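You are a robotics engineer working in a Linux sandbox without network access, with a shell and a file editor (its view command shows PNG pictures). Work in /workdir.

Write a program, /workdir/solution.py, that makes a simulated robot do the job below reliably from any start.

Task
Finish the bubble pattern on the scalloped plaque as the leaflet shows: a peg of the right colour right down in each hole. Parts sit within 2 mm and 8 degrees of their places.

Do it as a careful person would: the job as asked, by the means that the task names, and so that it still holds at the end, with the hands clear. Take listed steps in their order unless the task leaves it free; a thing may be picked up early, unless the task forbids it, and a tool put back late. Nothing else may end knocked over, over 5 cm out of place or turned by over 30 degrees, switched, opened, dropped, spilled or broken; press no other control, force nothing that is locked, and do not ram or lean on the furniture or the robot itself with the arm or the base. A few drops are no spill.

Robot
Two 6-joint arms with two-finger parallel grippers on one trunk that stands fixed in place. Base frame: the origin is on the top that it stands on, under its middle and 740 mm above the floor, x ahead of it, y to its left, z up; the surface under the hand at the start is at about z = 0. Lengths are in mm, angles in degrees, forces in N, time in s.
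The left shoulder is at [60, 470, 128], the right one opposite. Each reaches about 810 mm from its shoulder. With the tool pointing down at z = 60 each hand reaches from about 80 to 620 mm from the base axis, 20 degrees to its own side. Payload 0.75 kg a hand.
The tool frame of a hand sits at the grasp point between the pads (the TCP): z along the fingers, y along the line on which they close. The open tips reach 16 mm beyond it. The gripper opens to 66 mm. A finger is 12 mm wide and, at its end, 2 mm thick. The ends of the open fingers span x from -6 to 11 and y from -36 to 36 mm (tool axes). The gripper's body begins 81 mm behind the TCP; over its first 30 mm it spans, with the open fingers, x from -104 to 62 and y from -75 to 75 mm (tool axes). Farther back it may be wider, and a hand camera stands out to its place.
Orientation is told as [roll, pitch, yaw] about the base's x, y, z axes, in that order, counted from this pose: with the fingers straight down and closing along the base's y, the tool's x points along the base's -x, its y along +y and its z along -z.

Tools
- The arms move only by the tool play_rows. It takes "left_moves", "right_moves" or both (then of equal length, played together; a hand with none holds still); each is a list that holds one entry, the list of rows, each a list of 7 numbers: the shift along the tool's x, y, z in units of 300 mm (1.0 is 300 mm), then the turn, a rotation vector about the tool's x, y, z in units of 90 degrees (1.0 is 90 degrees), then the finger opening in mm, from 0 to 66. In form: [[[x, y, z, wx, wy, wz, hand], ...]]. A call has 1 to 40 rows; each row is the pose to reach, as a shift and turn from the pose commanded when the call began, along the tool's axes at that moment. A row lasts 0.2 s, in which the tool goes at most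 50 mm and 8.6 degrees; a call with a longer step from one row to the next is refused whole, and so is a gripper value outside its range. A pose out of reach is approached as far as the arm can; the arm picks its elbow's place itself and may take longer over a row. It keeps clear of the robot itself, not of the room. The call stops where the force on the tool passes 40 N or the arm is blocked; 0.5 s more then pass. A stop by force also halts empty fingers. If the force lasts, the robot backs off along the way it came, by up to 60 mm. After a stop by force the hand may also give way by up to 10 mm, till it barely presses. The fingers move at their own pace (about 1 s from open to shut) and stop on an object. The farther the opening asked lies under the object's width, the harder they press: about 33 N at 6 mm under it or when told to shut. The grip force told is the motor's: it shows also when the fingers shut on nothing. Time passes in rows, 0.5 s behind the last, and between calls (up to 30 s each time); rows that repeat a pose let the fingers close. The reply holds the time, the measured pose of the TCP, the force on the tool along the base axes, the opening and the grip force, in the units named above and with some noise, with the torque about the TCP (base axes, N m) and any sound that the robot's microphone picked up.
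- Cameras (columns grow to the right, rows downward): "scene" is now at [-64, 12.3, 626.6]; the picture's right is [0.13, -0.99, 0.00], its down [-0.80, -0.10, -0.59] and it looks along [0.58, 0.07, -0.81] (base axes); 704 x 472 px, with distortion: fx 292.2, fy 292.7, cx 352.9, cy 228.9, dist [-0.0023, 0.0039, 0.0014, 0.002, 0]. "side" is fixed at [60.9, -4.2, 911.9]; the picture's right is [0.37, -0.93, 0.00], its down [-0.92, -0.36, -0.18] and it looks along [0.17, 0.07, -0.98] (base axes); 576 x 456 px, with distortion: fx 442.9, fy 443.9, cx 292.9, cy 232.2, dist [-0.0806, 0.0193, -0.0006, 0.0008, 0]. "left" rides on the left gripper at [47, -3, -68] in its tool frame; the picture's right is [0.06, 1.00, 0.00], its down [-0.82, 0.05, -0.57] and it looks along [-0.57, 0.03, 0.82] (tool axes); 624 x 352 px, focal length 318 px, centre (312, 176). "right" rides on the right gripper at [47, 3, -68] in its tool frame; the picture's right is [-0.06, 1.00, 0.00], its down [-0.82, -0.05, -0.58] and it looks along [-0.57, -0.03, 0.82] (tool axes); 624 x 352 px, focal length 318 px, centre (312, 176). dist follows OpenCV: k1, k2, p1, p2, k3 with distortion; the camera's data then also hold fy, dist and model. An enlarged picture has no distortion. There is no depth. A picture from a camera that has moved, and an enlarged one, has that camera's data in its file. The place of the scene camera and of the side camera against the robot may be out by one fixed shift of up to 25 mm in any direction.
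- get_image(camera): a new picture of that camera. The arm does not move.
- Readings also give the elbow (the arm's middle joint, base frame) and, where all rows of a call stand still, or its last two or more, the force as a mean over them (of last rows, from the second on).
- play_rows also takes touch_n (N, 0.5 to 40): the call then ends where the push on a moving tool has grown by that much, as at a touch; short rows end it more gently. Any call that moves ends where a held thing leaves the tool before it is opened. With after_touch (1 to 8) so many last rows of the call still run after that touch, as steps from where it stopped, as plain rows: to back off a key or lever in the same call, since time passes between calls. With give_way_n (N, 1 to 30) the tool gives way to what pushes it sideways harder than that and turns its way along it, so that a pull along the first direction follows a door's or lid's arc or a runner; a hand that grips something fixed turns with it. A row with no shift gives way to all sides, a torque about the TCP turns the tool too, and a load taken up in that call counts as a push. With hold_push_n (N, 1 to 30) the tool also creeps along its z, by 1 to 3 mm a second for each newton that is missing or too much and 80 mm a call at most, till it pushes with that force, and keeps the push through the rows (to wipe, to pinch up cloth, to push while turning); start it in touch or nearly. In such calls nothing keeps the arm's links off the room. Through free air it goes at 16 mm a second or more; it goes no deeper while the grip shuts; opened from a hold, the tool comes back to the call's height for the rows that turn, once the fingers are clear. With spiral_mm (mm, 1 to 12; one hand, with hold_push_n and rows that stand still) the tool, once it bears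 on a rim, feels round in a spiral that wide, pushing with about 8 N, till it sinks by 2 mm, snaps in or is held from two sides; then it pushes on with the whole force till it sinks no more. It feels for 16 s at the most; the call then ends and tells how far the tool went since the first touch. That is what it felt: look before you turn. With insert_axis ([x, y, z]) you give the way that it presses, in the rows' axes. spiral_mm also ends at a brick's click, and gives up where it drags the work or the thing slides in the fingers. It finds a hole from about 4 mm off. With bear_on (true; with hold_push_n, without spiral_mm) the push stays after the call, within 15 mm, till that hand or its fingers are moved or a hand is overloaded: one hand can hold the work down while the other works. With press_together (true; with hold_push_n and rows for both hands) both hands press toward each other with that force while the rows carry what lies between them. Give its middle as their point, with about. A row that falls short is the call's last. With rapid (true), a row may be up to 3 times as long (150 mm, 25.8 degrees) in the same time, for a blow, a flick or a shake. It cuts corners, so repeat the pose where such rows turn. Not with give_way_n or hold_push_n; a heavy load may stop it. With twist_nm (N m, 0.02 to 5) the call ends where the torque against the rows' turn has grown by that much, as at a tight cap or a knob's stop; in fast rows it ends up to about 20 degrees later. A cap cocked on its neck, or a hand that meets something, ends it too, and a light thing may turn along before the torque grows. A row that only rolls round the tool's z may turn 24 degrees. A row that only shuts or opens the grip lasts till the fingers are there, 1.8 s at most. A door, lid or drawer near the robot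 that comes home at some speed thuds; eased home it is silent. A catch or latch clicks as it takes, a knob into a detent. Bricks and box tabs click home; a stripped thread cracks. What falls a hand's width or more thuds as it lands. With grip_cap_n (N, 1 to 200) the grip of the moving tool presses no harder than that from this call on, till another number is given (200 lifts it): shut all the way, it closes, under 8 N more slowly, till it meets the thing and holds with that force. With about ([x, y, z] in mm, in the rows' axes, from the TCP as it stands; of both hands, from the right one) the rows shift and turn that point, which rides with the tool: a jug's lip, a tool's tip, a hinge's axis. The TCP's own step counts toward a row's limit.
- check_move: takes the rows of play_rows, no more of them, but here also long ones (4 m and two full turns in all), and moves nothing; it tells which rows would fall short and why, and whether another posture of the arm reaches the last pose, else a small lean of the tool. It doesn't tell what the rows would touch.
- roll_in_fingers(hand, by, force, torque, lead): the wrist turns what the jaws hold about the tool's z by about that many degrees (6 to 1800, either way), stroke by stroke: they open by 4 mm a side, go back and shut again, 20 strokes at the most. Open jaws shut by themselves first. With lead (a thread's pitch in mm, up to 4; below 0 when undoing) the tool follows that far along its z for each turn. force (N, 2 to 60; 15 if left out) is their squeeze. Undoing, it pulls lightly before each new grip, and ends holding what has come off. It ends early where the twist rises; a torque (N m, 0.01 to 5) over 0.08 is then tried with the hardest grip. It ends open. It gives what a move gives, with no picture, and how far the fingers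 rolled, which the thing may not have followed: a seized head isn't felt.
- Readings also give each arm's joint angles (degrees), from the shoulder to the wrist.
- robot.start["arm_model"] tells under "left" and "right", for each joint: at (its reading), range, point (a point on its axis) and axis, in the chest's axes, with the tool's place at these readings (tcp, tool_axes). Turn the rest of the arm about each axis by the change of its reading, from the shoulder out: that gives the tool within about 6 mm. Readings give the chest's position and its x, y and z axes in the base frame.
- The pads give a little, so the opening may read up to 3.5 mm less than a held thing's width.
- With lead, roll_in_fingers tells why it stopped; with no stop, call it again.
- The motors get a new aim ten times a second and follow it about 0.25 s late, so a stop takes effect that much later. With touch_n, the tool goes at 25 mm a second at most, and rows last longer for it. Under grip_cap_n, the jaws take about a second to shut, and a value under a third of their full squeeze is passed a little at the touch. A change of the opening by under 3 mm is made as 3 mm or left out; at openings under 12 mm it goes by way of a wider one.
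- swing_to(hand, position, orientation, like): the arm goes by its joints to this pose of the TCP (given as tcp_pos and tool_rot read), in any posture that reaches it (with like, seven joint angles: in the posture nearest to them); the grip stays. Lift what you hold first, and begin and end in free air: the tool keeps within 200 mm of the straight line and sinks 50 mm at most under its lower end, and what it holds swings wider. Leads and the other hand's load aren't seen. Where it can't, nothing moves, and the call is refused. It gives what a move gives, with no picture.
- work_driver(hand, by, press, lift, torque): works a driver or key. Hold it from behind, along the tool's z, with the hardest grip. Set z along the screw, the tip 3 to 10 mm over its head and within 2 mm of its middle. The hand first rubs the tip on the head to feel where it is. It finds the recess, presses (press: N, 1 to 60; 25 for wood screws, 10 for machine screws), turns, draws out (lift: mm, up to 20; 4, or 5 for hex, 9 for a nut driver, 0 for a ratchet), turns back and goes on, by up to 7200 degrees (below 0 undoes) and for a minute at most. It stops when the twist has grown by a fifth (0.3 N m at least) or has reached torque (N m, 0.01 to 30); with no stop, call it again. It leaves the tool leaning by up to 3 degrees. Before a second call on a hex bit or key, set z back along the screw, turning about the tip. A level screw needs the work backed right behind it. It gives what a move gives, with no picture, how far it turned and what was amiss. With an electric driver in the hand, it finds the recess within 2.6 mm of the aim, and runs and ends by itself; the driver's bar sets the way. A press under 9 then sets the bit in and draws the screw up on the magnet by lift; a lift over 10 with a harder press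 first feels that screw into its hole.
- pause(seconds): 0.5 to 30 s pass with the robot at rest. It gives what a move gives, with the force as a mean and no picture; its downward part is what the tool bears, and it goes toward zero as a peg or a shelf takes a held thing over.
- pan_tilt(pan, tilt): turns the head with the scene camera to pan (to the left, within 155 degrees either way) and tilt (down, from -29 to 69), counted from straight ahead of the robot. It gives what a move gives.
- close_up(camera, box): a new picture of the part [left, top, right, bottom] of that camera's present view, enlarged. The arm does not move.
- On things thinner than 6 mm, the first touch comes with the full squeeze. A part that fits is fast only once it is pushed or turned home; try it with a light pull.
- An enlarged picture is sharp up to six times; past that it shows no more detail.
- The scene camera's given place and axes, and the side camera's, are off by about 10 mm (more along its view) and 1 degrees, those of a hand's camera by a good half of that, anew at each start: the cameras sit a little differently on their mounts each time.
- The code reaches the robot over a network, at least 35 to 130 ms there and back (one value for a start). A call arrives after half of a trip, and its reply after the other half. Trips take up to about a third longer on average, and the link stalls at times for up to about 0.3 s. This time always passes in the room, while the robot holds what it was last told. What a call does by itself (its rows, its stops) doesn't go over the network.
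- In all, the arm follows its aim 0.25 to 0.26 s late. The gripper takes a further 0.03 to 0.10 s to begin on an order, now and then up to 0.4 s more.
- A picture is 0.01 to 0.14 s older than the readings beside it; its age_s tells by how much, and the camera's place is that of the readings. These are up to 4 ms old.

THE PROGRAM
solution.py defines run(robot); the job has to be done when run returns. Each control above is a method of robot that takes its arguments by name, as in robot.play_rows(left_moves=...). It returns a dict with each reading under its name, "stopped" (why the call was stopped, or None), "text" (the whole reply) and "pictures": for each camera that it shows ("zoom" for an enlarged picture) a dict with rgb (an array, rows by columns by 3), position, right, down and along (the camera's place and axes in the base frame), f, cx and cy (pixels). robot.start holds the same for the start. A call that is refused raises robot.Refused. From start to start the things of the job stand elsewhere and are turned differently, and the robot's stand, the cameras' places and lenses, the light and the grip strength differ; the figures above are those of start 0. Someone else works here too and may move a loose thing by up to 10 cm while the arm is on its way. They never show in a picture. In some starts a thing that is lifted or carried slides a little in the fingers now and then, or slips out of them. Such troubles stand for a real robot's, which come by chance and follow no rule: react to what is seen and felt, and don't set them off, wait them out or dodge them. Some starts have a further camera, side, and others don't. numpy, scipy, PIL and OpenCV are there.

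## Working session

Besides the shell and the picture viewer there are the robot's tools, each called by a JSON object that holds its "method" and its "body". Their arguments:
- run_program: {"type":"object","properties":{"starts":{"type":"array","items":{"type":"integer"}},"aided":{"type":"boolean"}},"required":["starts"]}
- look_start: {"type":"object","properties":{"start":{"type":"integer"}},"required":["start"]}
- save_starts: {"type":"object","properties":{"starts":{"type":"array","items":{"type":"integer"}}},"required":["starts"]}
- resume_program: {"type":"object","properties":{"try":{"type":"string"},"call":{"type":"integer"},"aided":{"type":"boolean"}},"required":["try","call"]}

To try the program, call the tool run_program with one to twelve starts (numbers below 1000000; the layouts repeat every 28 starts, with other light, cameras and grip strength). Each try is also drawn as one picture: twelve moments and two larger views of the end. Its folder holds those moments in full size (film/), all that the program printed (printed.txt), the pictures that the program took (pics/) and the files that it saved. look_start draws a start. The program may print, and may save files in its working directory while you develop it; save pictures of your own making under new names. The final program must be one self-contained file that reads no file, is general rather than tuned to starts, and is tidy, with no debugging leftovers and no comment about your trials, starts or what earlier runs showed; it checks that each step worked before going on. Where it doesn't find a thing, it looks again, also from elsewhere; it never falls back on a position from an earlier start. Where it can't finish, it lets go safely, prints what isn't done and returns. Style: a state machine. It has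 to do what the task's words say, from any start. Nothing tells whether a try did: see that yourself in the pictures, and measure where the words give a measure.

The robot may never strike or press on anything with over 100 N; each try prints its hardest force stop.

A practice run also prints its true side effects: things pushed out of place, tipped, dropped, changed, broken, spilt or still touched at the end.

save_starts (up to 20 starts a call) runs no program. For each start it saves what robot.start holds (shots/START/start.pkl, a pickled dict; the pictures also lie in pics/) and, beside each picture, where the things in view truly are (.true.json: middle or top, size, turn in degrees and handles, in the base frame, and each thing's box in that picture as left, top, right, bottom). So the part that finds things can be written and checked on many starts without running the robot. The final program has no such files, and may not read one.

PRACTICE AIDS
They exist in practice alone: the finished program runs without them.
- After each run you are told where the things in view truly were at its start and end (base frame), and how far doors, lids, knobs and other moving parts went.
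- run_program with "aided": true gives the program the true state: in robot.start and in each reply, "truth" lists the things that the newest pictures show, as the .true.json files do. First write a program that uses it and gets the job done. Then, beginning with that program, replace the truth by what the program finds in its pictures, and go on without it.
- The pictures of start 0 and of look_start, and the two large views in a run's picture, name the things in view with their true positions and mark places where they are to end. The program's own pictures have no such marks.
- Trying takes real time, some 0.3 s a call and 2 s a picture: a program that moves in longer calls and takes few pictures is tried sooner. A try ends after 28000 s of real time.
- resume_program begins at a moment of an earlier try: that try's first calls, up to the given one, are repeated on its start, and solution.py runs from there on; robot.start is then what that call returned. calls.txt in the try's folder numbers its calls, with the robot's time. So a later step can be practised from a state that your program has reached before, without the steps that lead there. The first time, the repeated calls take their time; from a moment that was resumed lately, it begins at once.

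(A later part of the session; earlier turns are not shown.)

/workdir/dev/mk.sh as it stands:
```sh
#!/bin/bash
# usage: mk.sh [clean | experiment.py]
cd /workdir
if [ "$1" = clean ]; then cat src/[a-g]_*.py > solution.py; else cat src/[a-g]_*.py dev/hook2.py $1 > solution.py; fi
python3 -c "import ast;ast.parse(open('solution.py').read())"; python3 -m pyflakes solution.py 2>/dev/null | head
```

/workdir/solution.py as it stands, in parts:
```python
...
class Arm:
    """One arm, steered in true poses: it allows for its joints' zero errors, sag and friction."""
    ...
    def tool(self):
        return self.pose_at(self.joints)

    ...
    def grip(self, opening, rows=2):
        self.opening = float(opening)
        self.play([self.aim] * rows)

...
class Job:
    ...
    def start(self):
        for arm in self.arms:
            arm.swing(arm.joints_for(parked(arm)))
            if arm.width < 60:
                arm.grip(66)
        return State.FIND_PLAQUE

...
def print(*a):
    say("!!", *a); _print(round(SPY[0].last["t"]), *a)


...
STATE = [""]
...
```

{"method": "run_program", "body": {"starts": [113,116,119,120,123,127,128,129,130,135,137], "aided": true}}

```text
start 113: the program ran to its end; ended at 645 s after 380 calls; force stops 0; side effects: none; picture: runs/027_start113/film.png
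truly, at the start (base frame, mm): scalloped plaque middle [291.0, -27.0, 9.0], turned -92.0 degrees; blue bubble peg middle [251.0, 217.0, 20.0], turned -84.0 degrees; blue bubble peg middle [230.0, -364.0, 12.0], turned 122.0 degrees; blue bubble peg middle [343.0, 180.0, 20.0], turned -84.0 degrees; red bubble peg middle [295.0, 221.0, 19.0], turned -84.0 degrees; red bubble peg middle [335.0, -225.0, 19.0], turned -91.0 degrees; red bubble peg middle [387.0, 185.0, 19.0], turned -84.0 degrees; red bubble peg middle [290.0, -270.0, 19.0], turned -91.0 degrees; green bubble peg middle [299.0, 175.0, 20.0], turned -84.0 degrees; green bubble peg middle [248.0, -223.0, 20.0], turned -91.0 degrees; green bubble peg middle [379.0, -226.0, 20.0], turned -91.0 degrees; pink bubble peg middle [382.0, 230.0, 21.0], turned -84.0 degrees; pink bubble peg middle [145.0, -55.0, 13.0], turned -8.0 degrees; pink bubble peg middle [338.0, 226.0, 21.0], turned -84.0 degrees; drop holder middle [319.0, 201.0, 9.0], turned -84.0 degrees; yellow bubble peg middle [256.0, 171.0, 20.0], turned -84.0 degrees
truly, at the end (base frame, mm): scalloped plaque middle [291.0, -27.0, 9.0], turned -92.0 degrees; blue bubble peg middle [338.0, -35.0, 17.0], turned -165.0 degrees; blue bubble peg middle [350.0, -72.0, 17.0], turned 89.0 degrees; blue bubble peg middle [361.0, -5.0, 17.0], turned -33.0 degrees; red bubble peg middle [334.0, 20.0, 16.0], turned -98.0 degrees; red bubble peg middle [314.0, -84.0, 16.0], turned -70.0 degrees; red bubble peg middle [309.0, -10.0, 16.0], turned -97.0 degrees; red bubble peg middle [302.0, -48.0, 16.0], turned -68.0 degrees; green bubble peg middle [288.0, 26.0, 17.0], turned -93.0 degrees; green bubble peg middle [270.0, -75.0, 17.0], turned -85.0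 degrees; green bubble peg middle [267.0, -22.0, 17.0], turned -63.0 degrees; pink bubble peg middle [230.0, -18.0, 18.0], turned -120.0 degrees; pink bubble peg middle [229.0, -65.0, 18.0], turned -42.0 degrees; pink bubble peg middle [244.0, 26.0, 18.0], turned -106.0 degrees; yellow bubble peg middle [334.0, -271.0, 20.0], turned -92.0 degrees; drop holder middle [313.0, -247.0, 9.0], turned -92.0 degrees
643 Done: every hole has its peg.
pecks 13 inspect 0 cpu 33 pics 126

start 116: the program ran to its end; ended at 641 s after 370 calls; force stops 0; side effects: none; picture: runs/027_start116/film.png
truly, at the start (base frame, mm): scalloped plaque middle [222.0, 14.0, 9.0], turned -87.0 degrees; blue bubble peg middle [116.0, 290.0, 20.0], turned -127.0 degrees; blue bubble peg middle [81.0, -279.0, 12.0], turned 158.0 degrees; blue bubble peg middle [159.0, 201.0, 20.0], turned -127.0 degrees; red bubble peg middle [151.0, 264.0, 19.0], turned -127.0 degrees; red bubble peg middle [200.0, -127.0, 11.0], turned -33.0 degrees; red bubble peg middle [194.0, 174.0, 19.0], turned -127.0 degrees; red bubble peg middle [218.0, -218.0, 19.0], turned -90.0 degrees; green bubble peg middle [124.0, 227.0, 20.0], turned -127.0 degrees; green bubble peg middle [174.0, -172.0, 20.0], turned -90.0 degrees; green bubble peg middle [306.0, -172.0, 20.0], turned -90.0 degrees; pink bubble peg middle [222.0, 211.0, 21.0], turned -127.0 degrees; pink bubble peg middle [218.0, -172.0, 21.0], turned -90.0 degrees; pink bubble peg middle [187.0, 238.0, 21.0], turned -127.0 degrees; plaque leaflet middle [500.0, -11.0, 133.0], turned -93.0 degrees; yellow bubble peg middle [262.0, -218.0, 20.0], turned -90.0 degrees
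truly, at the end (base frame, mm): scalloped plaque middle [222.0, 14.0, 9.0], turned -87.0 degrees; blue bubble peg middle [269.0, 9.0, 17.0], turned -120.0 degrees; blue bubble peg middle [285.0, -25.0, 17.0], turned -165.0 degrees; blue bubble peg middle [290.0, 42.0, 17.0], turned -56.0 degrees; red bubble peg middle [238.0, 34.0, 16.0], turned -131.0 degrees; red bubble peg middle [234.0, -5.0, 16.0], turned -23.0 degrees; red bubble peg middle [260.0, 65.0, 16.0], turned -126.0 degrees; red bubble peg middle [249.0, -41.0, 16.0], turned -83.0 degrees; green bubble peg middle [214.0, 67.0, 17.0], turned -123.0 degrees; green bubble peg middle [205.0, -35.0, 17.0], turned -85.0 degrees; green bubble peg middle [198.0, 17.0, 17.0], turned -71.0 degrees; pink bubble peg middle [170.0, 64.0, 18.0], turned -136.0 degrees; pink bubble peg middle [164.0, -29.0, 18.0], turned -95.0 degrees; pink bubble peg middle [159.0, 18.0, 18.0], turned -139.0 degrees; yellow bubble peg middle [262.0, -217.0, 20.0], turned -90.0 degrees; drop holder middle [240.0, -194.0, 9.0], turned -90.0 degrees
638 Done: every hole has its peg.
pecks 13 inspect 0 cpu 32 pics 126

start 119: the program ran to its end; ended at 660 s after 384 calls; force stops 0; side effects: none; picture: runs/027_start119/film.png
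truly, at the start (base frame, mm): scalloped plaque middle [268.0, 60.0, 9.0], turned -77.0 degrees; blue bubble peg middle [185.0, 335.0, 20.0], turned -109.0 degrees; blue bubble peg middle [225.0, -285.0, 12.0], turned 10.0 degrees; blue bubble peg middle [254.0, 263.0, 20.0], turned -109.0 degrees; red bubble peg middle [227.0, 321.0, 19.0], turned -109.0 degrees; red bubble peg middle [187.0, -95.0, 19.0], turned -173.0 degrees; red bubble peg middle [295.0, 249.0, 19.0], turned -109.0 degrees; red bubble peg middle [143.0, -172.0, 19.0], turned -84.0 degrees; green bubble peg middle [212.0, 278.0, 20.0], turned -109.0 degrees; green bubble peg middle [95.0, -131.0, 20.0], turned -84.0 degrees; green bubble peg middle [226.0, -117.0, 20.0], turned -84.0 degrees; pink bubble peg middle [310.0, 293.0, 21.0], turned -109.0 degrees; pink bubble peg middle [139.0, -126.0, 21.0], turned -84.0 degrees; pink bubble peg middle [269.0, 307.0, 21.0], turned -109.0 degrees; plaque leaflet middle [509.0, 60.0, 133.0], turned -90.0 degrees; yellow bubble peg middle [187.0, -167.0, 20.0], turned -84.0 degrees
truly, at the end (base frame, mm): scalloped plaque middle [268.0, 60.0, 9.0], turned -77.0 degrees; blue bubble peg middle [330.0, 100.0, 17.0], turned -176.0 degrees; blue bubble peg middle [337.0, 32.0, 17.0], turned 135.0 degrees; blue bubble peg middle [315.0, 64.0, 17.0], turned -121.0 degrees; red bubble peg middle [296.0, 116.0, 16.0], turned -131.0 degrees; red bubble peg middle [284.0, 43.0, 16.0], turned -175.0 degrees; red bubble peg middle [280.0, 81.0, 16.0], turned -131.0 degrees; red bubble peg middle [304.0, 11.0, 16.0], turned -104.0 degrees; green bubble peg middle [251.0, 111.0, 17.0], turned -117.0 degrees; green bubble peg middle [261.0, 8.0, 17.0],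 turned -93.0 degrees; green bubble peg middle [243.0, 58.0, 17.0], turned -76.0 degrees; pink bubble peg middle [206.0, 52.0, 18.0], turned -142.0 degrees; pink bubble peg middle [219.0, 7.0, 18.0], turned -91.0 degrees; pink bubble peg middle [208.0, 99.0, 18.0], turned -128.0 degrees; drop holder middle [239.0, 292.0, 9.0], turned -109.0 degrees; yellow bubble peg middle [169.0, 292.0, 20.0], turned -108.0 degrees
657 Done: every hole has its peg.
pecks 13 inspect 0 cpu 34 pics 126

start 120: the program ran to its end; ended at 652 s after 374 calls; force stops 0; side effects: none; picture: runs/027_start120/film.png
truly, at the start (base frame, mm): scalloped plaque middle [260.0, 32.0, 9.0], turned -83.0 degrees; blue bubble peg middle [60.0, 264.0, 20.0], turned -95.0 degrees; blue bubble peg middle [151.0, -316.0, 12.0], turned -93.0 degrees; blue bubble peg middle [143.0, 210.0, 20.0], turned -95.0 degrees; red bubble peg middle [103.0, 260.0, 19.0], turned -95.0 degrees; red bubble peg middle [312.0, -120.0, 11.0], turned 42.0 degrees; red bubble peg middle [187.0, 206.0, 19.0], turned -95.0 degrees; red bubble peg middle [218.0, -218.0, 19.0], turned -90.0 degrees; green bubble peg middle [99.0, 214.0, 20.0], turned -95.0 degrees; green bubble peg middle [174.0, -172.0, 20.0], turned -90.0 degrees; green bubble peg middle [306.0, -172.0, 20.0], turned -90.0 degrees; pink bubble peg middle [191.0, 252.0, 21.0], turned -95.0 degrees; pink bubble peg middle [218.0, -172.0, 21.0], turned -90.0 degrees; pink bubble peg middle [147.0, 256.0, 21.0], turned -95.0 degrees; yellow bubble peg middle [262.0, -218.0, 20.0], turned -90.0 degrees; drop holder middle [240.0, -195.0, 9.0], turned -90.0 degrees
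truly, at the end (base frame, mm): scalloped plaque middle [260.0, 32.0, 9.0], turned -83.0 degrees; blue bubble peg middle [308.0, 31.0, 17.0], turned -54.0 degrees; blue bubble peg middle [326.0, -4.0, 17.0], turned -1.0 degrees; blue bubble peg middle [326.0, 65.0, 17.0], turned -132.0 degrees; red bubble peg middle [275.0, 52.0, 16.0], turned -76.0 degrees; red bubble peg middle [274.0, 14.0, 16.0], turned 49.0 degrees; red bubble peg middle [295.0, 85.0, 16.0], turned -83.0 degrees; red bubble peg middle [292.0, -21.0, 16.0], turned -90.0 degrees; green bubble peg middle [249.0, 84.0, 17.0], turned -70.0 degrees; green bubble peg middle [247.0, -19.0, 17.0], turned -80.0 degrees; green bubble peg middle [236.0, 32.0, 17.0], turned -68.0 degrees; pink bubble peg middle [198.0, 31.0, 18.0], turned -108.0 degrees; pink bubble peg middle [205.0, -16.0, 18.0], turned -87.0 degrees; pink bubble peg middle [205.0, 78.0, 18.0], turned -96.0 degrees; yellow bubble peg middle [262.0, -218.0, 20.0], turned -90.0 degrees; drop holder middle [240.0, -195.0, 9.0], turned -90.0 degrees
649 Done: every hole has its peg.
pecks 13 inspect 0 cpu 33 pics 126

start 123: the program ran to its end; ended at 657 s after 369 calls; force stops 0; side effects: none; picture: runs/027_start123/film.png
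truly, at the start (base frame, mm): scalloped plaque middle [245.0, -23.0, 9.0], turned -90.0 degrees; blue bubble peg middle [171.0, 237.0, 20.0], turned -107.0 degrees; blue bubble peg middle [187.0, -342.0, 12.0], turned 74.0 degrees; blue bubble peg middle [223.0, 145.0, 20.0], turned -16.0 degrees; red bubble peg middle [213.0, 224.0, 19.0], turned -107.0 degrees; red bubble peg middle [180.0, -196.0, 19.0], turned -92.0 degrees; red bubble peg middle [283.0, 153.0, 19.0], turned -107.0 degrees; red bubble peg middle [134.0, -240.0, 19.0], turned -92.0 degrees; green bubble peg middle [199.0, 180.0, 20.0], turned -107.0 degrees; green bubble peg middle [92.0, -193.0, 20.0], turned -92.0 degrees; green bubble peg middle [224.0, -198.0, 20.0], turned -92.0 degrees; pink bubble peg middle [297.0, 197.0, 21.0], turned -107.0 degrees; pink bubble peg middle [136.0, -194.0, 21.0], turned -92.0 degrees; pink bubble peg middle [255.0, 210.0, 21.0], turned -107.0 degrees; plaque leaflet middle [498.0, -33.0, 133.0], turned -88.0 degrees; drop holder middle [227.0, 195.0, 9.0], turned -107.0 degrees
truly, at the end (base frame, mm): scalloped plaque middle [245.0, -23.0, 9.0], turned -90.0 degrees; blue bubble peg middle [292.0, -30.0, 17.0], turned -113.0 degrees; blue bubble peg middle [306.0, -66.0, 17.0], turned 143.0 degrees; blue bubble peg middle [314.0, 2.0, 17.0], turned 59.0 degrees; red bubble peg middle [286.0, 26.0, 16.0], turned -113.0 degrees; red bubble peg middle [256.0, -43.0, 16.0], turned -101.0 degrees; red bubble peg middle [262.0, -5.0, 16.0], turned -130.0 degrees; red bubble peg middle [270.0, -80.0, 16.0], turned -116.0 degrees; green bubble peg middle [240.0, 30.0, 17.0], turned -122.0 degrees; green bubble peg middle [226.0, -72.0, 17.0], turned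 -121.0 degrees; green bubble peg middle [221.0, -20.0, 17.0], turned -69.0 degrees; pink bubble peg middle [183.0, -17.0, 18.0], turned -133.0 degrees; pink bubble peg middle [185.0, -65.0, 18.0], turned -119.0 degrees; pink bubble peg middle [195.0, 29.0, 18.0], turned -123.0 degrees; yellow bubble peg middle [177.0, -243.0, 20.0], turned -93.0 degrees; drop holder middle [227.0, 195.0, 9.0], turned -107.0 degrees
654 Done: every hole has its peg.
pecks 13 inspect 0 cpu 32 pics 127

start 127: the program ran to its end; ended at 658 s after 390 calls; force stops 0; side effects: none; picture: runs/027_start127/film.png
truly, at the start (base frame, mm): scalloped plaque middle [224.0, 12.0, 9.0], turned -103.0 degrees; blue bubble peg middle [146.0, 291.0, 20.0], turned -110.0 degrees; blue bubble peg middle [139.0, -335.0, 12.0], turned -88.0 degrees; blue bubble peg middle [212.0, 218.0, 20.0], turned -110.0 degrees; red bubble peg middle [187.0, 276.0, 19.0], turned -110.0 degrees; red bubble peg middle [199.0, -194.0, 19.0], turned -87.0 degrees; red bubble peg middle [254.0, 202.0, 19.0], turned -110.0 degrees; red bubble peg middle [158.0, -242.0, 19.0], turned -87.0 degrees; green bubble peg middle [171.0, 233.0, 20.0], turned -110.0 degrees; green bubble peg middle [111.0, -198.0, 20.0], turned -87.0 degrees; green bubble peg middle [243.0, -192.0, 20.0], turned -87.0 degrees; pink bubble peg middle [269.0, 246.0, 21.0], turned -110.0 degrees; pink bubble peg middle [155.0, -196.0, 21.0], turned -87.0 degrees; pink bubble peg middle [228.0, 261.0, 21.0], turned -110.0 degrees; plaque leaflet middle [489.0, -21.0, 133.0], turned -96.0 degrees; drop holder middle [200.0, 247.0, 9.0], turned -110.0 degrees
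truly, at the end (base frame, mm): scalloped plaque middle [224.0, 12.0, 9.0], turned -103.0 degrees; blue bubble peg middle [268.0, -5.0, 17.0], turned -113.0 degrees; blue bubble peg middle [274.0, -44.0, 17.0], turned -25.0 degrees; blue bubble peg middle [297.0, 20.0, 17.0], turned -65.0 degrees; red bubble peg middle [274.0, 50.0, 16.0], turned -118.0 degrees; red bubble peg middle [230.0, -10.0, 16.0], turned -69.0 degrees; red bubble peg middle [244.0, 26.0, 16.0], turned -131.0 degrees; red bubble peg middle [235.0, -48.0, 16.0], turned -73.0 degrees; green bubble peg middle [231.0, 65.0, 17.0], turned -119.0 degrees; green bubble peg middle [195.0, -31.0, 17.0], turned -86.0 degrees; green bubble peg middle [201.0, 21.0, 17.0], turned -66.0 degrees; pink bubble peg middle [165.0, 32.0, 18.0], turned -148.0 degrees; pink bubble peg middle [156.0, -15.0, 18.0], turned -116.0 degrees; pink bubble peg middle [188.0, 74.0, 18.0], turned -141.0 degrees; yellow bubble peg middle [201.0, -240.0, 20.0], turned -87.0 degrees; drop holder middle [198.0, 247.0, 9.0], turned -111.0 degrees
656 Done: every hole has its peg.
pecks 13 inspect 0 cpu 32 pics 127

start 128: the program ran to its end; ended at 690 s after 390 calls; force stops 0; side effects: none; picture: runs/027_start128/film.png
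truly, at the start (base frame, mm): scalloped plaque middle [258.0, -39.0, 9.0], turned -91.0 degrees; blue bubble peg middle [152.0, 213.0, 20.0], turned -91.0 degrees; blue bubble peg middle [139.0, -207.0, 12.0], turned 162.0 degrees; blue bubble peg middle [239.0, 166.0, 20.0], turned -91.0 degrees; red bubble peg middle [196.0, 213.0, 19.0], turned -91.0 degrees; red bubble peg middle [404.0, -234.0, 19.0], turned -76.0 degrees; red bubble peg middle [283.0, 165.0, 19.0], turned -91.0 degrees; red bubble peg middle [373.0, -289.0, 19.0], turned -76.0 degrees; green bubble peg middle [316.0, 111.0, 12.0], turned 105.0 degrees; green bubble peg middle [319.0, -255.0, 20.0], turned -76.0 degrees; green bubble peg middle [447.0, -223.0, 20.0], turned -76.0 degrees; pink bubble peg middle [284.0, 211.0, 21.0], turned -91.0 degrees; pink bubble peg middle [362.0, -244.0, 21.0], turned -76.0 degrees; pink bubble peg middle [240.0, 212.0, 21.0], turned -91.0 degrees; plaque leaflet middle [518.0, 38.0, 133.0], turned -87.0 degrees; drop holder middle [217.0, 189.0, 9.0], turned -91.0 degrees
truly, at the end (base frame, mm): scalloped plaque middle [258.0, -39.0, 9.0], turned -91.0 degrees; blue bubble peg middle [328.0, -15.0, 17.0], turned -27.0 degrees; blue bubble peg middle [318.0, -82.0, 17.0], turned -148.0 degrees; blue bubble peg middle [305.0, -46.0, 17.0], turned -95.0 degrees; red bubble peg middle [300.0, 9.0, 16.0], turned -94.0 degrees; red bubble peg middle [269.0, -58.0, 16.0], turned -41.0 degrees; red bubble peg middle [276.0, -20.0, 16.0], turned -96.0 degrees; red bubble peg middle [283.0, -95.0, 16.0], turned -45.0 degrees; green bubble peg middle [255.0, 15.0, 17.0], turned 105.0 degrees; green bubble peg middle [238.0, -87.0, 17.0], turned -58.0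 degrees; green bubble peg middle [234.0, -34.0, 17.0], turned -103.0 degrees; pink bubble peg middle [196.0, -31.0, 18.0], turned -119.0 degrees; pink bubble peg middle [197.0, -78.0, 18.0], turned -47.0 degrees; pink bubble peg middle [211.0, 14.0, 18.0], turned -109.0 degrees; yellow bubble peg middle [415.0, -278.0, 20.0], turned -76.0 degrees; drop holder middle [388.0, -261.0, 9.0], turned -76.0 degrees
687 Done: every hole has its peg.
pecks 14 inspect 1 cpu 35 pics 130

start 129: the program ran to its end; ended at 651 s after 370 calls; force stops 0; side effects: none; picture: runs/027_start129/film.png
truly, at the start (base frame, mm): scalloped plaque middle [301.0, 59.0, 9.0], turned -89.0 degrees; blue bubble peg middle [132.0, 258.0, 20.0], turned -70.0 degrees; blue bubble peg middle [231.0, -242.0, 12.0], turned -37.0 degrees; blue bubble peg middle [230.0, 245.0, 20.0], turned -70.0 degrees; red bubble peg middle [173.0, 273.0, 19.0], turned -70.0 degrees; red bubble peg middle [312.0, -122.0, 19.0], turned -90.0 degrees; red bubble peg middle [272.0, 260.0, 19.0], turned -70.0 degrees; red bubble peg middle [268.0, -168.0, 19.0], turned -90.0 degrees; green bubble peg middle [189.0, 230.0, 20.0], turned -70.0 degrees; green bubble peg middle [224.0, -122.0, 20.0], turned -90.0 degrees; green bubble peg middle [356.0, -122.0, 20.0], turned -90.0 degrees; pink bubble peg middle [256.0, 303.0, 21.0], turned -70.0 degrees; pink bubble peg middle [159.0, -4.0, 13.0], turned -85.0 degrees; pink bubble peg middle [215.0, 288.0, 21.0], turned -70.0 degrees; drop holder middle [290.0, -145.0, 9.0], turned -90.0 degrees; yellow bubble peg middle [312.0, -168.0, 20.0], turned -90.0 degrees
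truly, at the end (base frame, mm): scalloped plaque middle [301.0, 59.0, 9.0], turned -89.0 degrees; blue bubble peg middle [370.0, 85.0, 17.0], turned 5.0 degrees; blue bubble peg middle [362.0, 17.0, 17.0], turned -126.0 degrees; blue bubble peg middle [349.0, 52.0, 17.0], turned -69.0 degrees; red bubble peg middle [341.0, 108.0, 16.0], turned -62.0 degrees; red bubble peg middle [312.0, 39.0, 16.0], turned -89.0 degrees; red bubble peg middle [318.0, 78.0, 16.0], turned -88.0 degrees; red bubble peg middle [326.0, 4.0, 16.0], turned -92.0 degrees; green bubble peg middle [296.0, 112.0, 17.0], turned -67.0 degrees; green bubble peg middle [283.0, 10.0, 17.0], turned -101.0 degrees; green bubble peg middle [277.0, 62.0, 17.0], turned -67.0 degrees; pink bubble peg middle [239.0, 65.0, 18.0], turned -90.0 degrees; pink bubble peg middle [241.0, 17.0, 18.0], turned -108.0 degrees; pink bubble peg middle [251.0, 110.0, 18.0], turned -81.0 degrees; drop holder middle [203.0, 258.0, 9.0], turned -70.0 degrees; yellow bubble peg middle [312.0, -168.0, 20.0], turned -90.0 degrees
648 Done: every hole has its peg.
pecks 13 inspect 0 cpu 33 pics 126

start 130: the program ran to its end; ended at 641 s after 363 calls; force stops 0; side effects: none; picture: runs/027_start130/film.png
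truly, at the start (base frame, mm): scalloped plaque middle [197.0, -59.0, 9.0], turned -83.0 degrees; blue bubble peg middle [21.0, 228.0, 20.0], turned -121.0 degrees; blue bubble peg middle [59.0, -257.0, 12.0], turned -128.0 degrees; blue bubble peg middle [73.0, 143.0, 20.0], turned -121.0 degrees; red bubble peg middle [59.0, 205.0, 19.0], turned -121.0 degrees; red bubble peg middle [258.0, -248.0, 19.0], turned -97.0 degrees; red bubble peg middle [110.0, 120.0, 19.0], turned -121.0 degrees; red bubble peg middle [209.0, -289.0, 19.0], turned -97.0 degrees; green bubble peg middle [35.0, 166.0, 20.0], turned -121.0 degrees; green bubble peg middle [171.0, -238.0, 20.0], turned -97.0 degrees; green bubble peg middle [302.0, -253.0, 20.0], turned -97.0 degrees; pink bubble peg middle [134.0, 160.0, 21.0], turned -121.0 degrees; pink bubble peg middle [214.0, -243.0, 21.0], turned -97.0 degrees; pink bubble peg middle [96.0, 183.0, 21.0], turned -121.0 degrees; plaque leaflet middle [455.0, -35.0, 133.0], turned -87.0 degrees; yellow bubble peg middle [253.0, -294.0, 20.0], turned -97.0 degrees
truly, at the end (base frame, mm): scalloped plaque middle [197.0, -59.0, 9.0], turned -83.0 degrees; blue bubble peg middle [244.0, -61.0, 17.0], turned -105.0 degrees; blue bubble peg middle [262.0, -95.0, 17.0], turned -119.0 degrees; blue bubble peg middle [263.0, -26.0, 17.0], turned -159.0 degrees; red bubble peg middle [211.0, -39.0, 16.0], turned -115.0 degrees; red bubble peg middle [210.0, -77.0, 16.0], turned -64.0 degrees; red bubble peg middle [231.0, -6.0, 16.0], turned -99.0 degrees; red bubble peg middle [228.0, -112.0, 16.0], turned -75.0 degrees; green bubble peg middle [186.0, -7.0, 17.0], turned -111.0 degrees; green bubble peg middle [184.0, -110.0, 17.0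], turned -94.0 degrees; green bubble peg middle [173.0, -58.0, 17.0], turned -59.0 degrees; pink bubble peg middle [142.0, -13.0, 18.0], turned -119.0 degrees; pink bubble peg middle [142.0, -106.0, 18.0], turned -81.0 degrees; pink bubble peg middle [134.0, -60.0, 18.0], turned -111.0 degrees; yellow bubble peg middle [252.0, -293.0, 20.0], turned -96.0 degrees; drop holder middle [233.0, -268.0, 9.0], turned -96.0 degrees
638 Done: every hole has its peg.
pecks 13 inspect 0 cpu 33 pics 127

start 135: the program ran to its end; ended at 708 s after 400 calls; force stops 0; side effects: none; picture: runs/027_start135/film.png
truly, at the start (base frame, mm): scalloped plaque middle [234.0, 69.0, 9.0], turned -85.0 degrees; blue bubble peg middle [120.0, 293.0, 20.0], turned -98.0 degrees; blue bubble peg middle [75.0, -125.0, 12.0], turned -130.0 degrees; blue bubble peg middle [201.0, 236.0, 20.0], turned -98.0 degrees; red bubble peg middle [164.0, 287.0, 19.0], turned -98.0 degrees; red bubble peg middle [262.0, -122.0, 19.0], turned -90.0 degrees; red bubble peg middle [245.0, 230.0, 19.0], turned -98.0 degrees; red bubble peg middle [218.0, -168.0, 19.0], turned -90.0 degrees; green bubble peg middle [158.0, 242.0, 20.0], turned -98.0 degrees; green bubble peg middle [174.0, -122.0, 20.0], turned -90.0 degrees; green bubble peg middle [306.0, -122.0, 20.0], turned -90.0 degrees; pink bubble peg middle [251.0, 275.0, 21.0], turned -98.0 degrees; pink bubble peg middle [227.0, -78.0, 13.0], turned -136.0 degrees; pink bubble peg middle [208.0, 281.0, 21.0], turned -98.0 degrees; plaque leaflet middle [488.0, -7.0, 133.0], turned -86.0 degrees; yellow bubble peg middle [262.0, -168.0, 20.0], turned -90.0 degrees
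truly, at the end (base frame, mm): scalloped plaque middle [175.0, 67.0, 9.0], turned -85.0 degrees; blue bubble peg middle [223.0, 65.0, 17.0], turned -101.0 degrees; blue bubble peg middle [240.0, 30.0, 17.0], turned -95.0 degrees; blue bubble peg middle [241.0, 98.0, 17.0], turned -13.0 degrees; red bubble peg middle [211.0, 120.0, 16.0], turned -105.0 degrees; red bubble peg middle [188.0, 48.0, 16.0], turned -70.0 degrees; red bubble peg middle [190.0, 87.0, 16.0], turned -126.0 degrees; red bubble peg middle [205.0, 14.0, 16.0], turned -80.0 degrees; green bubble peg middle [166.0, 119.0, 17.0], turned -103.0 degrees; green bubble peg middle [161.0, 17.0, 17.0], turned -80.0 degrees; green bubble peg middle [151.0, 68.0, 17.0], turned -62.0 degrees; pink bubble peg middle [112.0, 68.0, 18.0], turned -125.0 degrees; pink bubble peg middle [119.0, 20.0, 18.0], turned -143.0 degrees; pink bubble peg middle [121.0, 114.0, 18.0], turned -127.0 degrees; drop holder middle [182.0, 260.0, 9.0], turned -98.0 degrees; yellow bubble peg middle [262.0, -168.0, 20.0], turned -90.0 degrees
89 CALIBRATE: the plaque was moved
705 Done: every hole has its peg.
pecks 13 inspect 0 cpu 39 pics 144

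start 137: the program ran to its end; ended at 628 s after 366 calls; force stops 0; side effects: none; picture: runs/027_start137/film.png
truly, at the start (base frame, mm): scalloped plaque middle [247.0, -67.0, 9.0], turned -89.0 degrees; blue bubble peg middle [195.0, 182.0, 20.0], turned -103.0 degrees; blue bubble peg middle [131.0, -311.0, 12.0], turned -174.0 degrees; blue bubble peg middle [270.0, 117.0, 20.0], turned -103.0 degrees; red bubble peg middle [238.0, 172.0, 19.0], turned -103.0 degrees; red bubble peg middle [236.0, -216.0, 11.0], turned -10.0 degrees; red bubble peg middle [313.0, 107.0, 19.0], turned -103.0 degrees; red bubble peg middle [268.0, -318.0, 19.0], turned -90.0 degrees; green bubble peg middle [227.0, 127.0, 20.0], turned -103.0 degrees; green bubble peg middle [224.0, -272.0, 20.0], turned -90.0 degrees; green bubble peg middle [356.0, -272.0, 20.0], turned -90.0 degrees; pink bubble peg middle [323.0, 152.0, 21.0], turned -103.0 degrees; pink bubble peg middle [268.0, -272.0, 21.0], turned -90.0 degrees; pink bubble peg middle [281.0, 162.0, 21.0], turned -103.0 degrees; drop holder middle [254.0, 145.0, 9.0], turned -103.0 degrees; yellow bubble peg middle [184.0, 137.0, 20.0], turned -103.0 degrees
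truly, at the end (base frame, mm): scalloped plaque middle [247.0, -67.0, 9.0], turned -89.0 degrees; blue bubble peg middle [316.0, -42.0, 17.0], turned -38.0 degrees; blue bubble peg middle [309.0, -110.0, 17.0], turned -131.0 degrees; blue bubble peg middle [294.0, -74.0, 17.0], turned -111.0 degrees; red bubble peg middle [265.0, -49.0, 16.0], turned -103.0 degrees; red bubble peg middle [259.0, -87.0, 16.0], turned -5.0 degrees; red bubble peg middle [287.0, -18.0, 16.0], turned -114.0 degrees; red bubble peg middle [273.0, -124.0, 16.0], turned -71.0 degrees; green bubble peg middle [242.0, -15.0, 17.0], turned -106.0 degrees; green bubble peg middle [229.0, -117.0, 17.0], turned -81.0 degrees; green bubble peg middle [223.0, -64.0, 17.0], turned -66.0 degrees; pink bubble peg middle [185.0, -61.0, 18.0], turned -132.0 degrees; pink bubble peg middle [187.0, -109.0, 18.0], turned -70.0 degrees; pink bubble peg middle [198.0, -16.0, 18.0], turned -132.0 degrees; yellow bubble peg middle [312.0, -318.0, 20.0], turned -90.0 degrees; drop holder middle [290.0, -295.0, 9.0], turned -90.0 degrees
626 Done: every hole has its peg.
pecks 13 inspect 0 cpu 33 pics 126
```

View /workdir/runs/027_start135/film.png

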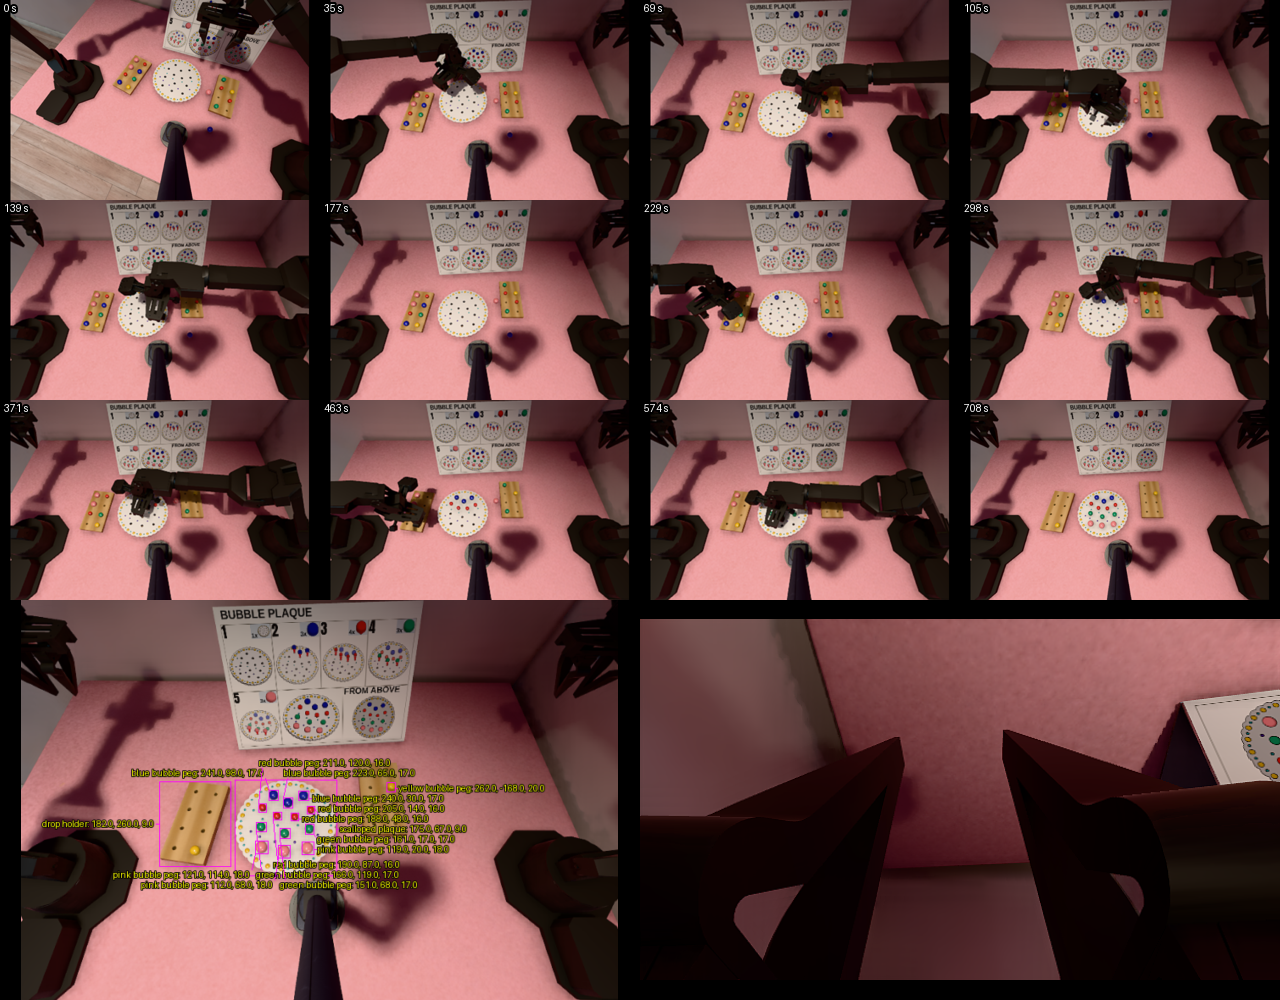

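```bash
cd /workdir; ls runs/027_start135 runs/027_start135/film; ls shots | wc -l; ls shots/3/pics; grep -n -B22 -A16 '^INSPECT' runs/027_start128/trace.txt | cut -c1-190 | sed -n 1,60p
```

```text
runs/027_start135:
calls.txt
film
film.png
log.pkl
pics
printed.txt
solution.py
trace.txt

runs/027_start135/film:
00_0s.png
01_35s.png
02_69s.png
03_105s.png
04_139s.png
05_177s.png
06_229s.png
07_298s.png
08_371s.png
09_463s.png
10_574s.png
11_708s.png
28
000_left.json
000_left.png
000_left.true.json
000_right.json
000_right.png
000_right.true.json
000_scene.json
000_scene.png
000_scene.true.json
000_side.json
000_side.png
000_side.true.json
221-   plaque 77 confirm 14 spots (13, 4, array([263.5, -36.4,  15.3]), 0.3)
222-   locate 78 shift [0.1 0.3 0.2] clear 0.79 [true [237.0, -37.0, 49.0] tilt 5]
223-INSERT call 272 t 494 right held [ 2.9 -0.1 13.2] [  0.   -0.1 -57.3] hole 8
224-     move 272 z 36.7 miss [0.  0.1 0.5] F [ -3.2 -11.4  -0.9] w 17.6
225-     move 273 z 30.1 miss [ 0.5 -0.6 -0.1] F [ -3.4 -11.   -0.5] w 17.6
226-     move 274 z 24.6 miss [ 0.8 -0.1  0.8] F [1.4 2.4 4.2] w 17.6
227-     move 275 z 22.1 miss [-0.   0.2  3. ] F [-1.4 -6.   7.9] w 17.6
228-     move 276 z 36.6 miss [-0.  -0.  -1.1] F [ 1.  -0.9 -5. ] w 17.6
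229-     move 277 z 36.7 miss [ 0.2  0.4 -0.7] F [ 4.2 12.6 -1.2] w 17.6
230-     move 278 z 30.1 miss [ 0.6 -0.8  0.4] F [-2.4 -9.9  0. ] w 17.6
231-     move 279 z 24.6 miss [ 0.7 -0.1  1.1] F [0.7 1.3 4.3] w 17.6
232-     move 280 z 22.1 miss [0.1 0.2 3.3] F [0.1 0.5 8.3] w 17.6
233-     move 281 z 36.6 miss [-0.4 -0.  -1.3] F [-0.4 -1.7 -5.3] w 17.6
234-     move 282 z 36.7 miss [-0.6  1.  -0.9] F [ 3.5 11.4 -1.7] w 17.6
235-     move 283 z 30.1 miss [-0.5 -0.4  0. ] F [-2.2 -9.4  0.9] w 17.6
236-     move 284 z 24.6 miss [-0.6 -0.   1.1] F [2.  4.5 9.4] w 17.6
237-     move 285 z 22.1 miss [-0.1  0.2  3.4] F [-1.9 -6.   8.4] w 17.6
238-     move 286 z 36.6 miss [-0.1 -0.2 -0.3] F [ 0.8 -0.1 -4.6] w 17.6
239-     move 287 z 36.6 miss [-0.   0.4 -0.3] F [ 4.  12.2 -1.5] w 17.6
240-     move 288 z 30.1 miss [-0.4 -0.2 -0.6] F [ -2.6 -11.2  -0.2] w 17.6
241-     move 289 z 24.6 miss [-0.4 -0.2  2.5] F [1.  2.2 9.4] w 17.6
242-     move 290 z 36.6 miss [ 0.4 -0.1  0.4] F [ 0.4 -1.1 -5.5] w 17.6
243:INSPECT call 291 t 517 right held [ 2.9 -0.1 13.2] [  0.   -0.1 -57.3] hole 8
244-   orient 79 42:tilt 2@-35 z102 25:tilt 17@-58 z100 19:tilt 33@-34 z102
245-AIM call 297 t 541 right held [ 2.9 -0.6 11.2] [  0.1  -2.4 -57.3] hole 8
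246-   plaque 80 confirm 12 spots (12, 3, array([263.3, -36.2,  15.2]), 0.4)
247-   locate 81 shift [-0.8 -0.4 -0.4] clear 0.75 [true [238.0, -36.0, 47.0] tilt 6]
248-INSERT call 300 t 544 right held [ 3.6 -0.  11.6] [  0.1  -2.4 -57.3] hole 8
249-     move 300 z 35.0 miss [-1.  -0.9  0.3] F [ -3.2 -10.   -0.3] w 17.6
250-     move 301 z 28.4 miss [ 0.2 -1.2  0.2] F [ -2.7 -10.6   0.2] w 17.6
251-     move 302 z 22.9 miss [-0.3  0.7 -1. ] F [0.6 0.  3.2] w 17.6
252-     move 303 z 20.4 miss [ 0.1  0.1 -0.3] F [1.6 1.4 3.1] w 17.6
253-     move 304 z 18.0 miss [ 0.  -0.1 -0.5] F [1.1 0.2 5.2] w 17.6
254-     move 305 z 15.5 miss [-0.  -0.   1.8] F [ 0.  -0.8  7.9] w 17.6
255-   locate 82 shift [-0.5  0.4  0. ] clear 0.79 [true [234.0, -34.0, 17.0] tilt 2]
256-RELEASE call 307 t 551 right held [ 3.3 -0.1 11.5] [  0.2  -2.1 -57.3] hole 8
257-   locate 83 shift [0.1 0.6 0. ] clear 0.74 [true [234.0, -34.0, 17.0] tilt 0]
258-CHOOSE call 310 t 554 right
259-MEASURE call 310 t 554 right pink [ 366.3 -241.1   23. ]
```

```bash
cd /workdir; ls dev; for d in runs/02[0-7]*; do echo "$d: $(grep -v '^pecks' $d/printed.txt | tr '\n' '|' | cut -c1-260)"; done
```

```text
M0.npy
a.png
a1.py
a10.py
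a2.py
a3.py
a4.py
a5.py
a6.py
a7.py
a8.py
a9.py
b1.py
b2.py
b3.py
b4.py
b5.py
b6.py
b7.py
b8.py
b9.py
b_arm_old.py
c1.py
c2.py
c3.py
c4.py
c5.py
c6.py
e1.py
e2.py
e3.py
e4.py
e5.py
e6.py
ed.py
exp_common.py
hook.py
hook2.py
kin.py
ld.py
lib0.py
lib1.py
m.png
m.py
m1.py
m2.py
m3.py
m4.py
m5.py
m6.py
m7.py
mc.py
mc2.py
mk.sh
mont.py
mont0.png
mont1.png
mont2.png
mont3.png
mont4.png
mv.py
p1.py
p2.py
p3.py
p4.py
p5.py
p6.py
src_026
t.py
t1.py
tr.py
unused.py
views.pkl
views2.pkl
vis0.py
x_map.py
x_map2.py
runs/020_start0: 119 AIM: the plaque is not where it was|134 AIM: the plaque is not where it was|150 AIM: the plaque is not where it was|166 AIM: the plaque is not where it was|181 AIM: the plaque is not where it was|197 AIM: the plaque is not where it was|212 AIM: the plaque 
runs/020_start13: 266 MEASURE: no red peg is at [327. -74.]|851 Done: every hole has its peg.|
runs/021_start0: 723 INSPECT: the right arm was stopped on its way|842 Done: every hole has its peg.|
runs/021_start12: 223 AIM: the right arm was stopped on its way|480 MEASURE: the right arm was stopped on its way|721 Done: every hole has its peg.|
runs/021_start21: 978 Not done: 1 blue hole(s) without a peg.|
runs/021_start27: 727 Done: every hole has its peg.|
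runs/022_start1: 92 Traceback (most recent call last):|  File "solution.py", line 1722, in run|    globals().get("drive", Job.run)(job)|    ~~~~~~~~~~~~~~~~~~~~~~~~~~~~~~~^^^^^|  File "solution.py", line 1765, in drive|    L.swing(L.joints_for(pose))|            ~~~~~~~~~~~~^^
runs/023_start1: right hand would fall short: row 2 (row 2: the arm would meet the robot's body; short by 57.0 mm and 0.0 degrees; no clear posture reaches the last pose from here)|right hand would fall short: row 2 (row 2: the arm would meet the robot's body; short by 98.0 mm
runs/024_start14: 87 CALIBRATE: the plaque was moved|272 MEASURE: the right arm was stopped on its way|276 SURVEY: it found no way there; nothing moved|305 PICK: the right arm was stopped on its way|382 MEASURE: the right arm was stopped on its way|432 PICK: the right arm was s
runs/024_start19: 651 Done: every hole has its peg.|
runs/024_start20: 186 MEASURE: the right arm was stopped on its way|205 MEASURE: the right arm was stopped on its way|209 SURVEY: it found no way there; nothing moved|288 MEASURE: the right arm was stopped on its way|292 SURVEY: it found no way there; nothing moved|312 MEASURE:
runs/024_start28: 214 AIM: the plaque is not where it was|236 AIM: the plaque is not where it was|584 HAND_OVER: the left hand does not see the peg that is offered|596 SET_DOWN: the pink peg was put down|644 HAND_OVER: the left hand does not see the peg that is offered|657 SET_
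runs/024_start3: 698 Done: every hole has its peg.|
runs/024_start41: 307 RELEASE: the red peg is not right down in its hole|751 Done: every hole has its peg.|
runs/024_start49: 754 Done: every hole has its peg.|
runs/024_start6: 659 Done: every hole has its peg.|
runs/025_start1: 
runs/026_start14: 646 Done: every hole has its peg.|
runs/026_start20: 287 PICK: the red peg is no longer there|777 Done: every hole has its peg.|
runs/026_start28: 740 Done: every hole has its peg.|
runs/026_start58: 646 Done: every hole has its peg.|
runs/026_start65: 673 Done: every hole has its peg.|
runs/026_start66: 669 Done: every hole has its peg.|
runs/026_start78: 664 Done: every hole has its peg.|
runs/026_start80: 209 MEASURE: no blue peg is at [ 148. -275.]|780 Done: every hole has its peg.|
runs/026_start82: 644 Done: every hole has its peg.|
runs/027_start113: 643 Done: every hole has its peg.|
runs/027_start116: 638 Done: every hole has its peg.|
runs/027_start119: 657 Done: every hole has its peg.|
runs/027_start120: 649 Done: every hole has its peg.|
runs/027_start123: 654 Done: every hole has its peg.|
runs/027_start127: 656 Done: every hole has its peg.|
runs/027_start128: 687 Done: every hole has its peg.|
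runs/027_start129: 648 Done: every hole has its peg.|
runs/027_start130: 638 Done: every hole has its peg.|
runs/027_start135: 89 CALIBRATE: the plaque was moved|705 Done: every hole has its peg.|
runs/027_start137: 626 Done: every hole has its peg.|
```

```bash
cd /workdir; cat > dev/x_drop.py <<'E'


# dev experiment: lets go of some pegs on their way, to exercise the recovery
_rng = None
_follow = Arm.follow
_count = [0]
def _drop_follow(self, postures, pace=25.0, free=True):
    global _rng
    if _rng is None:
        _rng = np.random.default_rng(int(abs(self.robot.start["left_tcp_pos"][0]) * 10))
    if STATE[0] == "aim" and self.opening == 0 and self.width > 3 and len(postures) > 3:
        _count[0] += 1
        if _count[0] in (2, 6, 10, 14):
            k = int(_rng.integers(1, len(postures)))
            _follow(self, postures[:k], pace, free)
            self.grip(self.width + 10, 3); self.grip(0, 4)
            print("DROPPED at", self.tool.pos)
            postures = postures[k:]
    _follow(self, postures, pace, free)
Arm.follow = _drop_follow
E
dev/mk.sh dev/x_drop.py; tail -5 solution.py
```

```text
            self.grip(self.width + 10, 3); self.grip(0, 4)
            print("DROPPED at", self.tool.pos)
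            postures = postures[k:]
    _follow(self, postures, pace, free)
Arm.follow = _drop_follow
```

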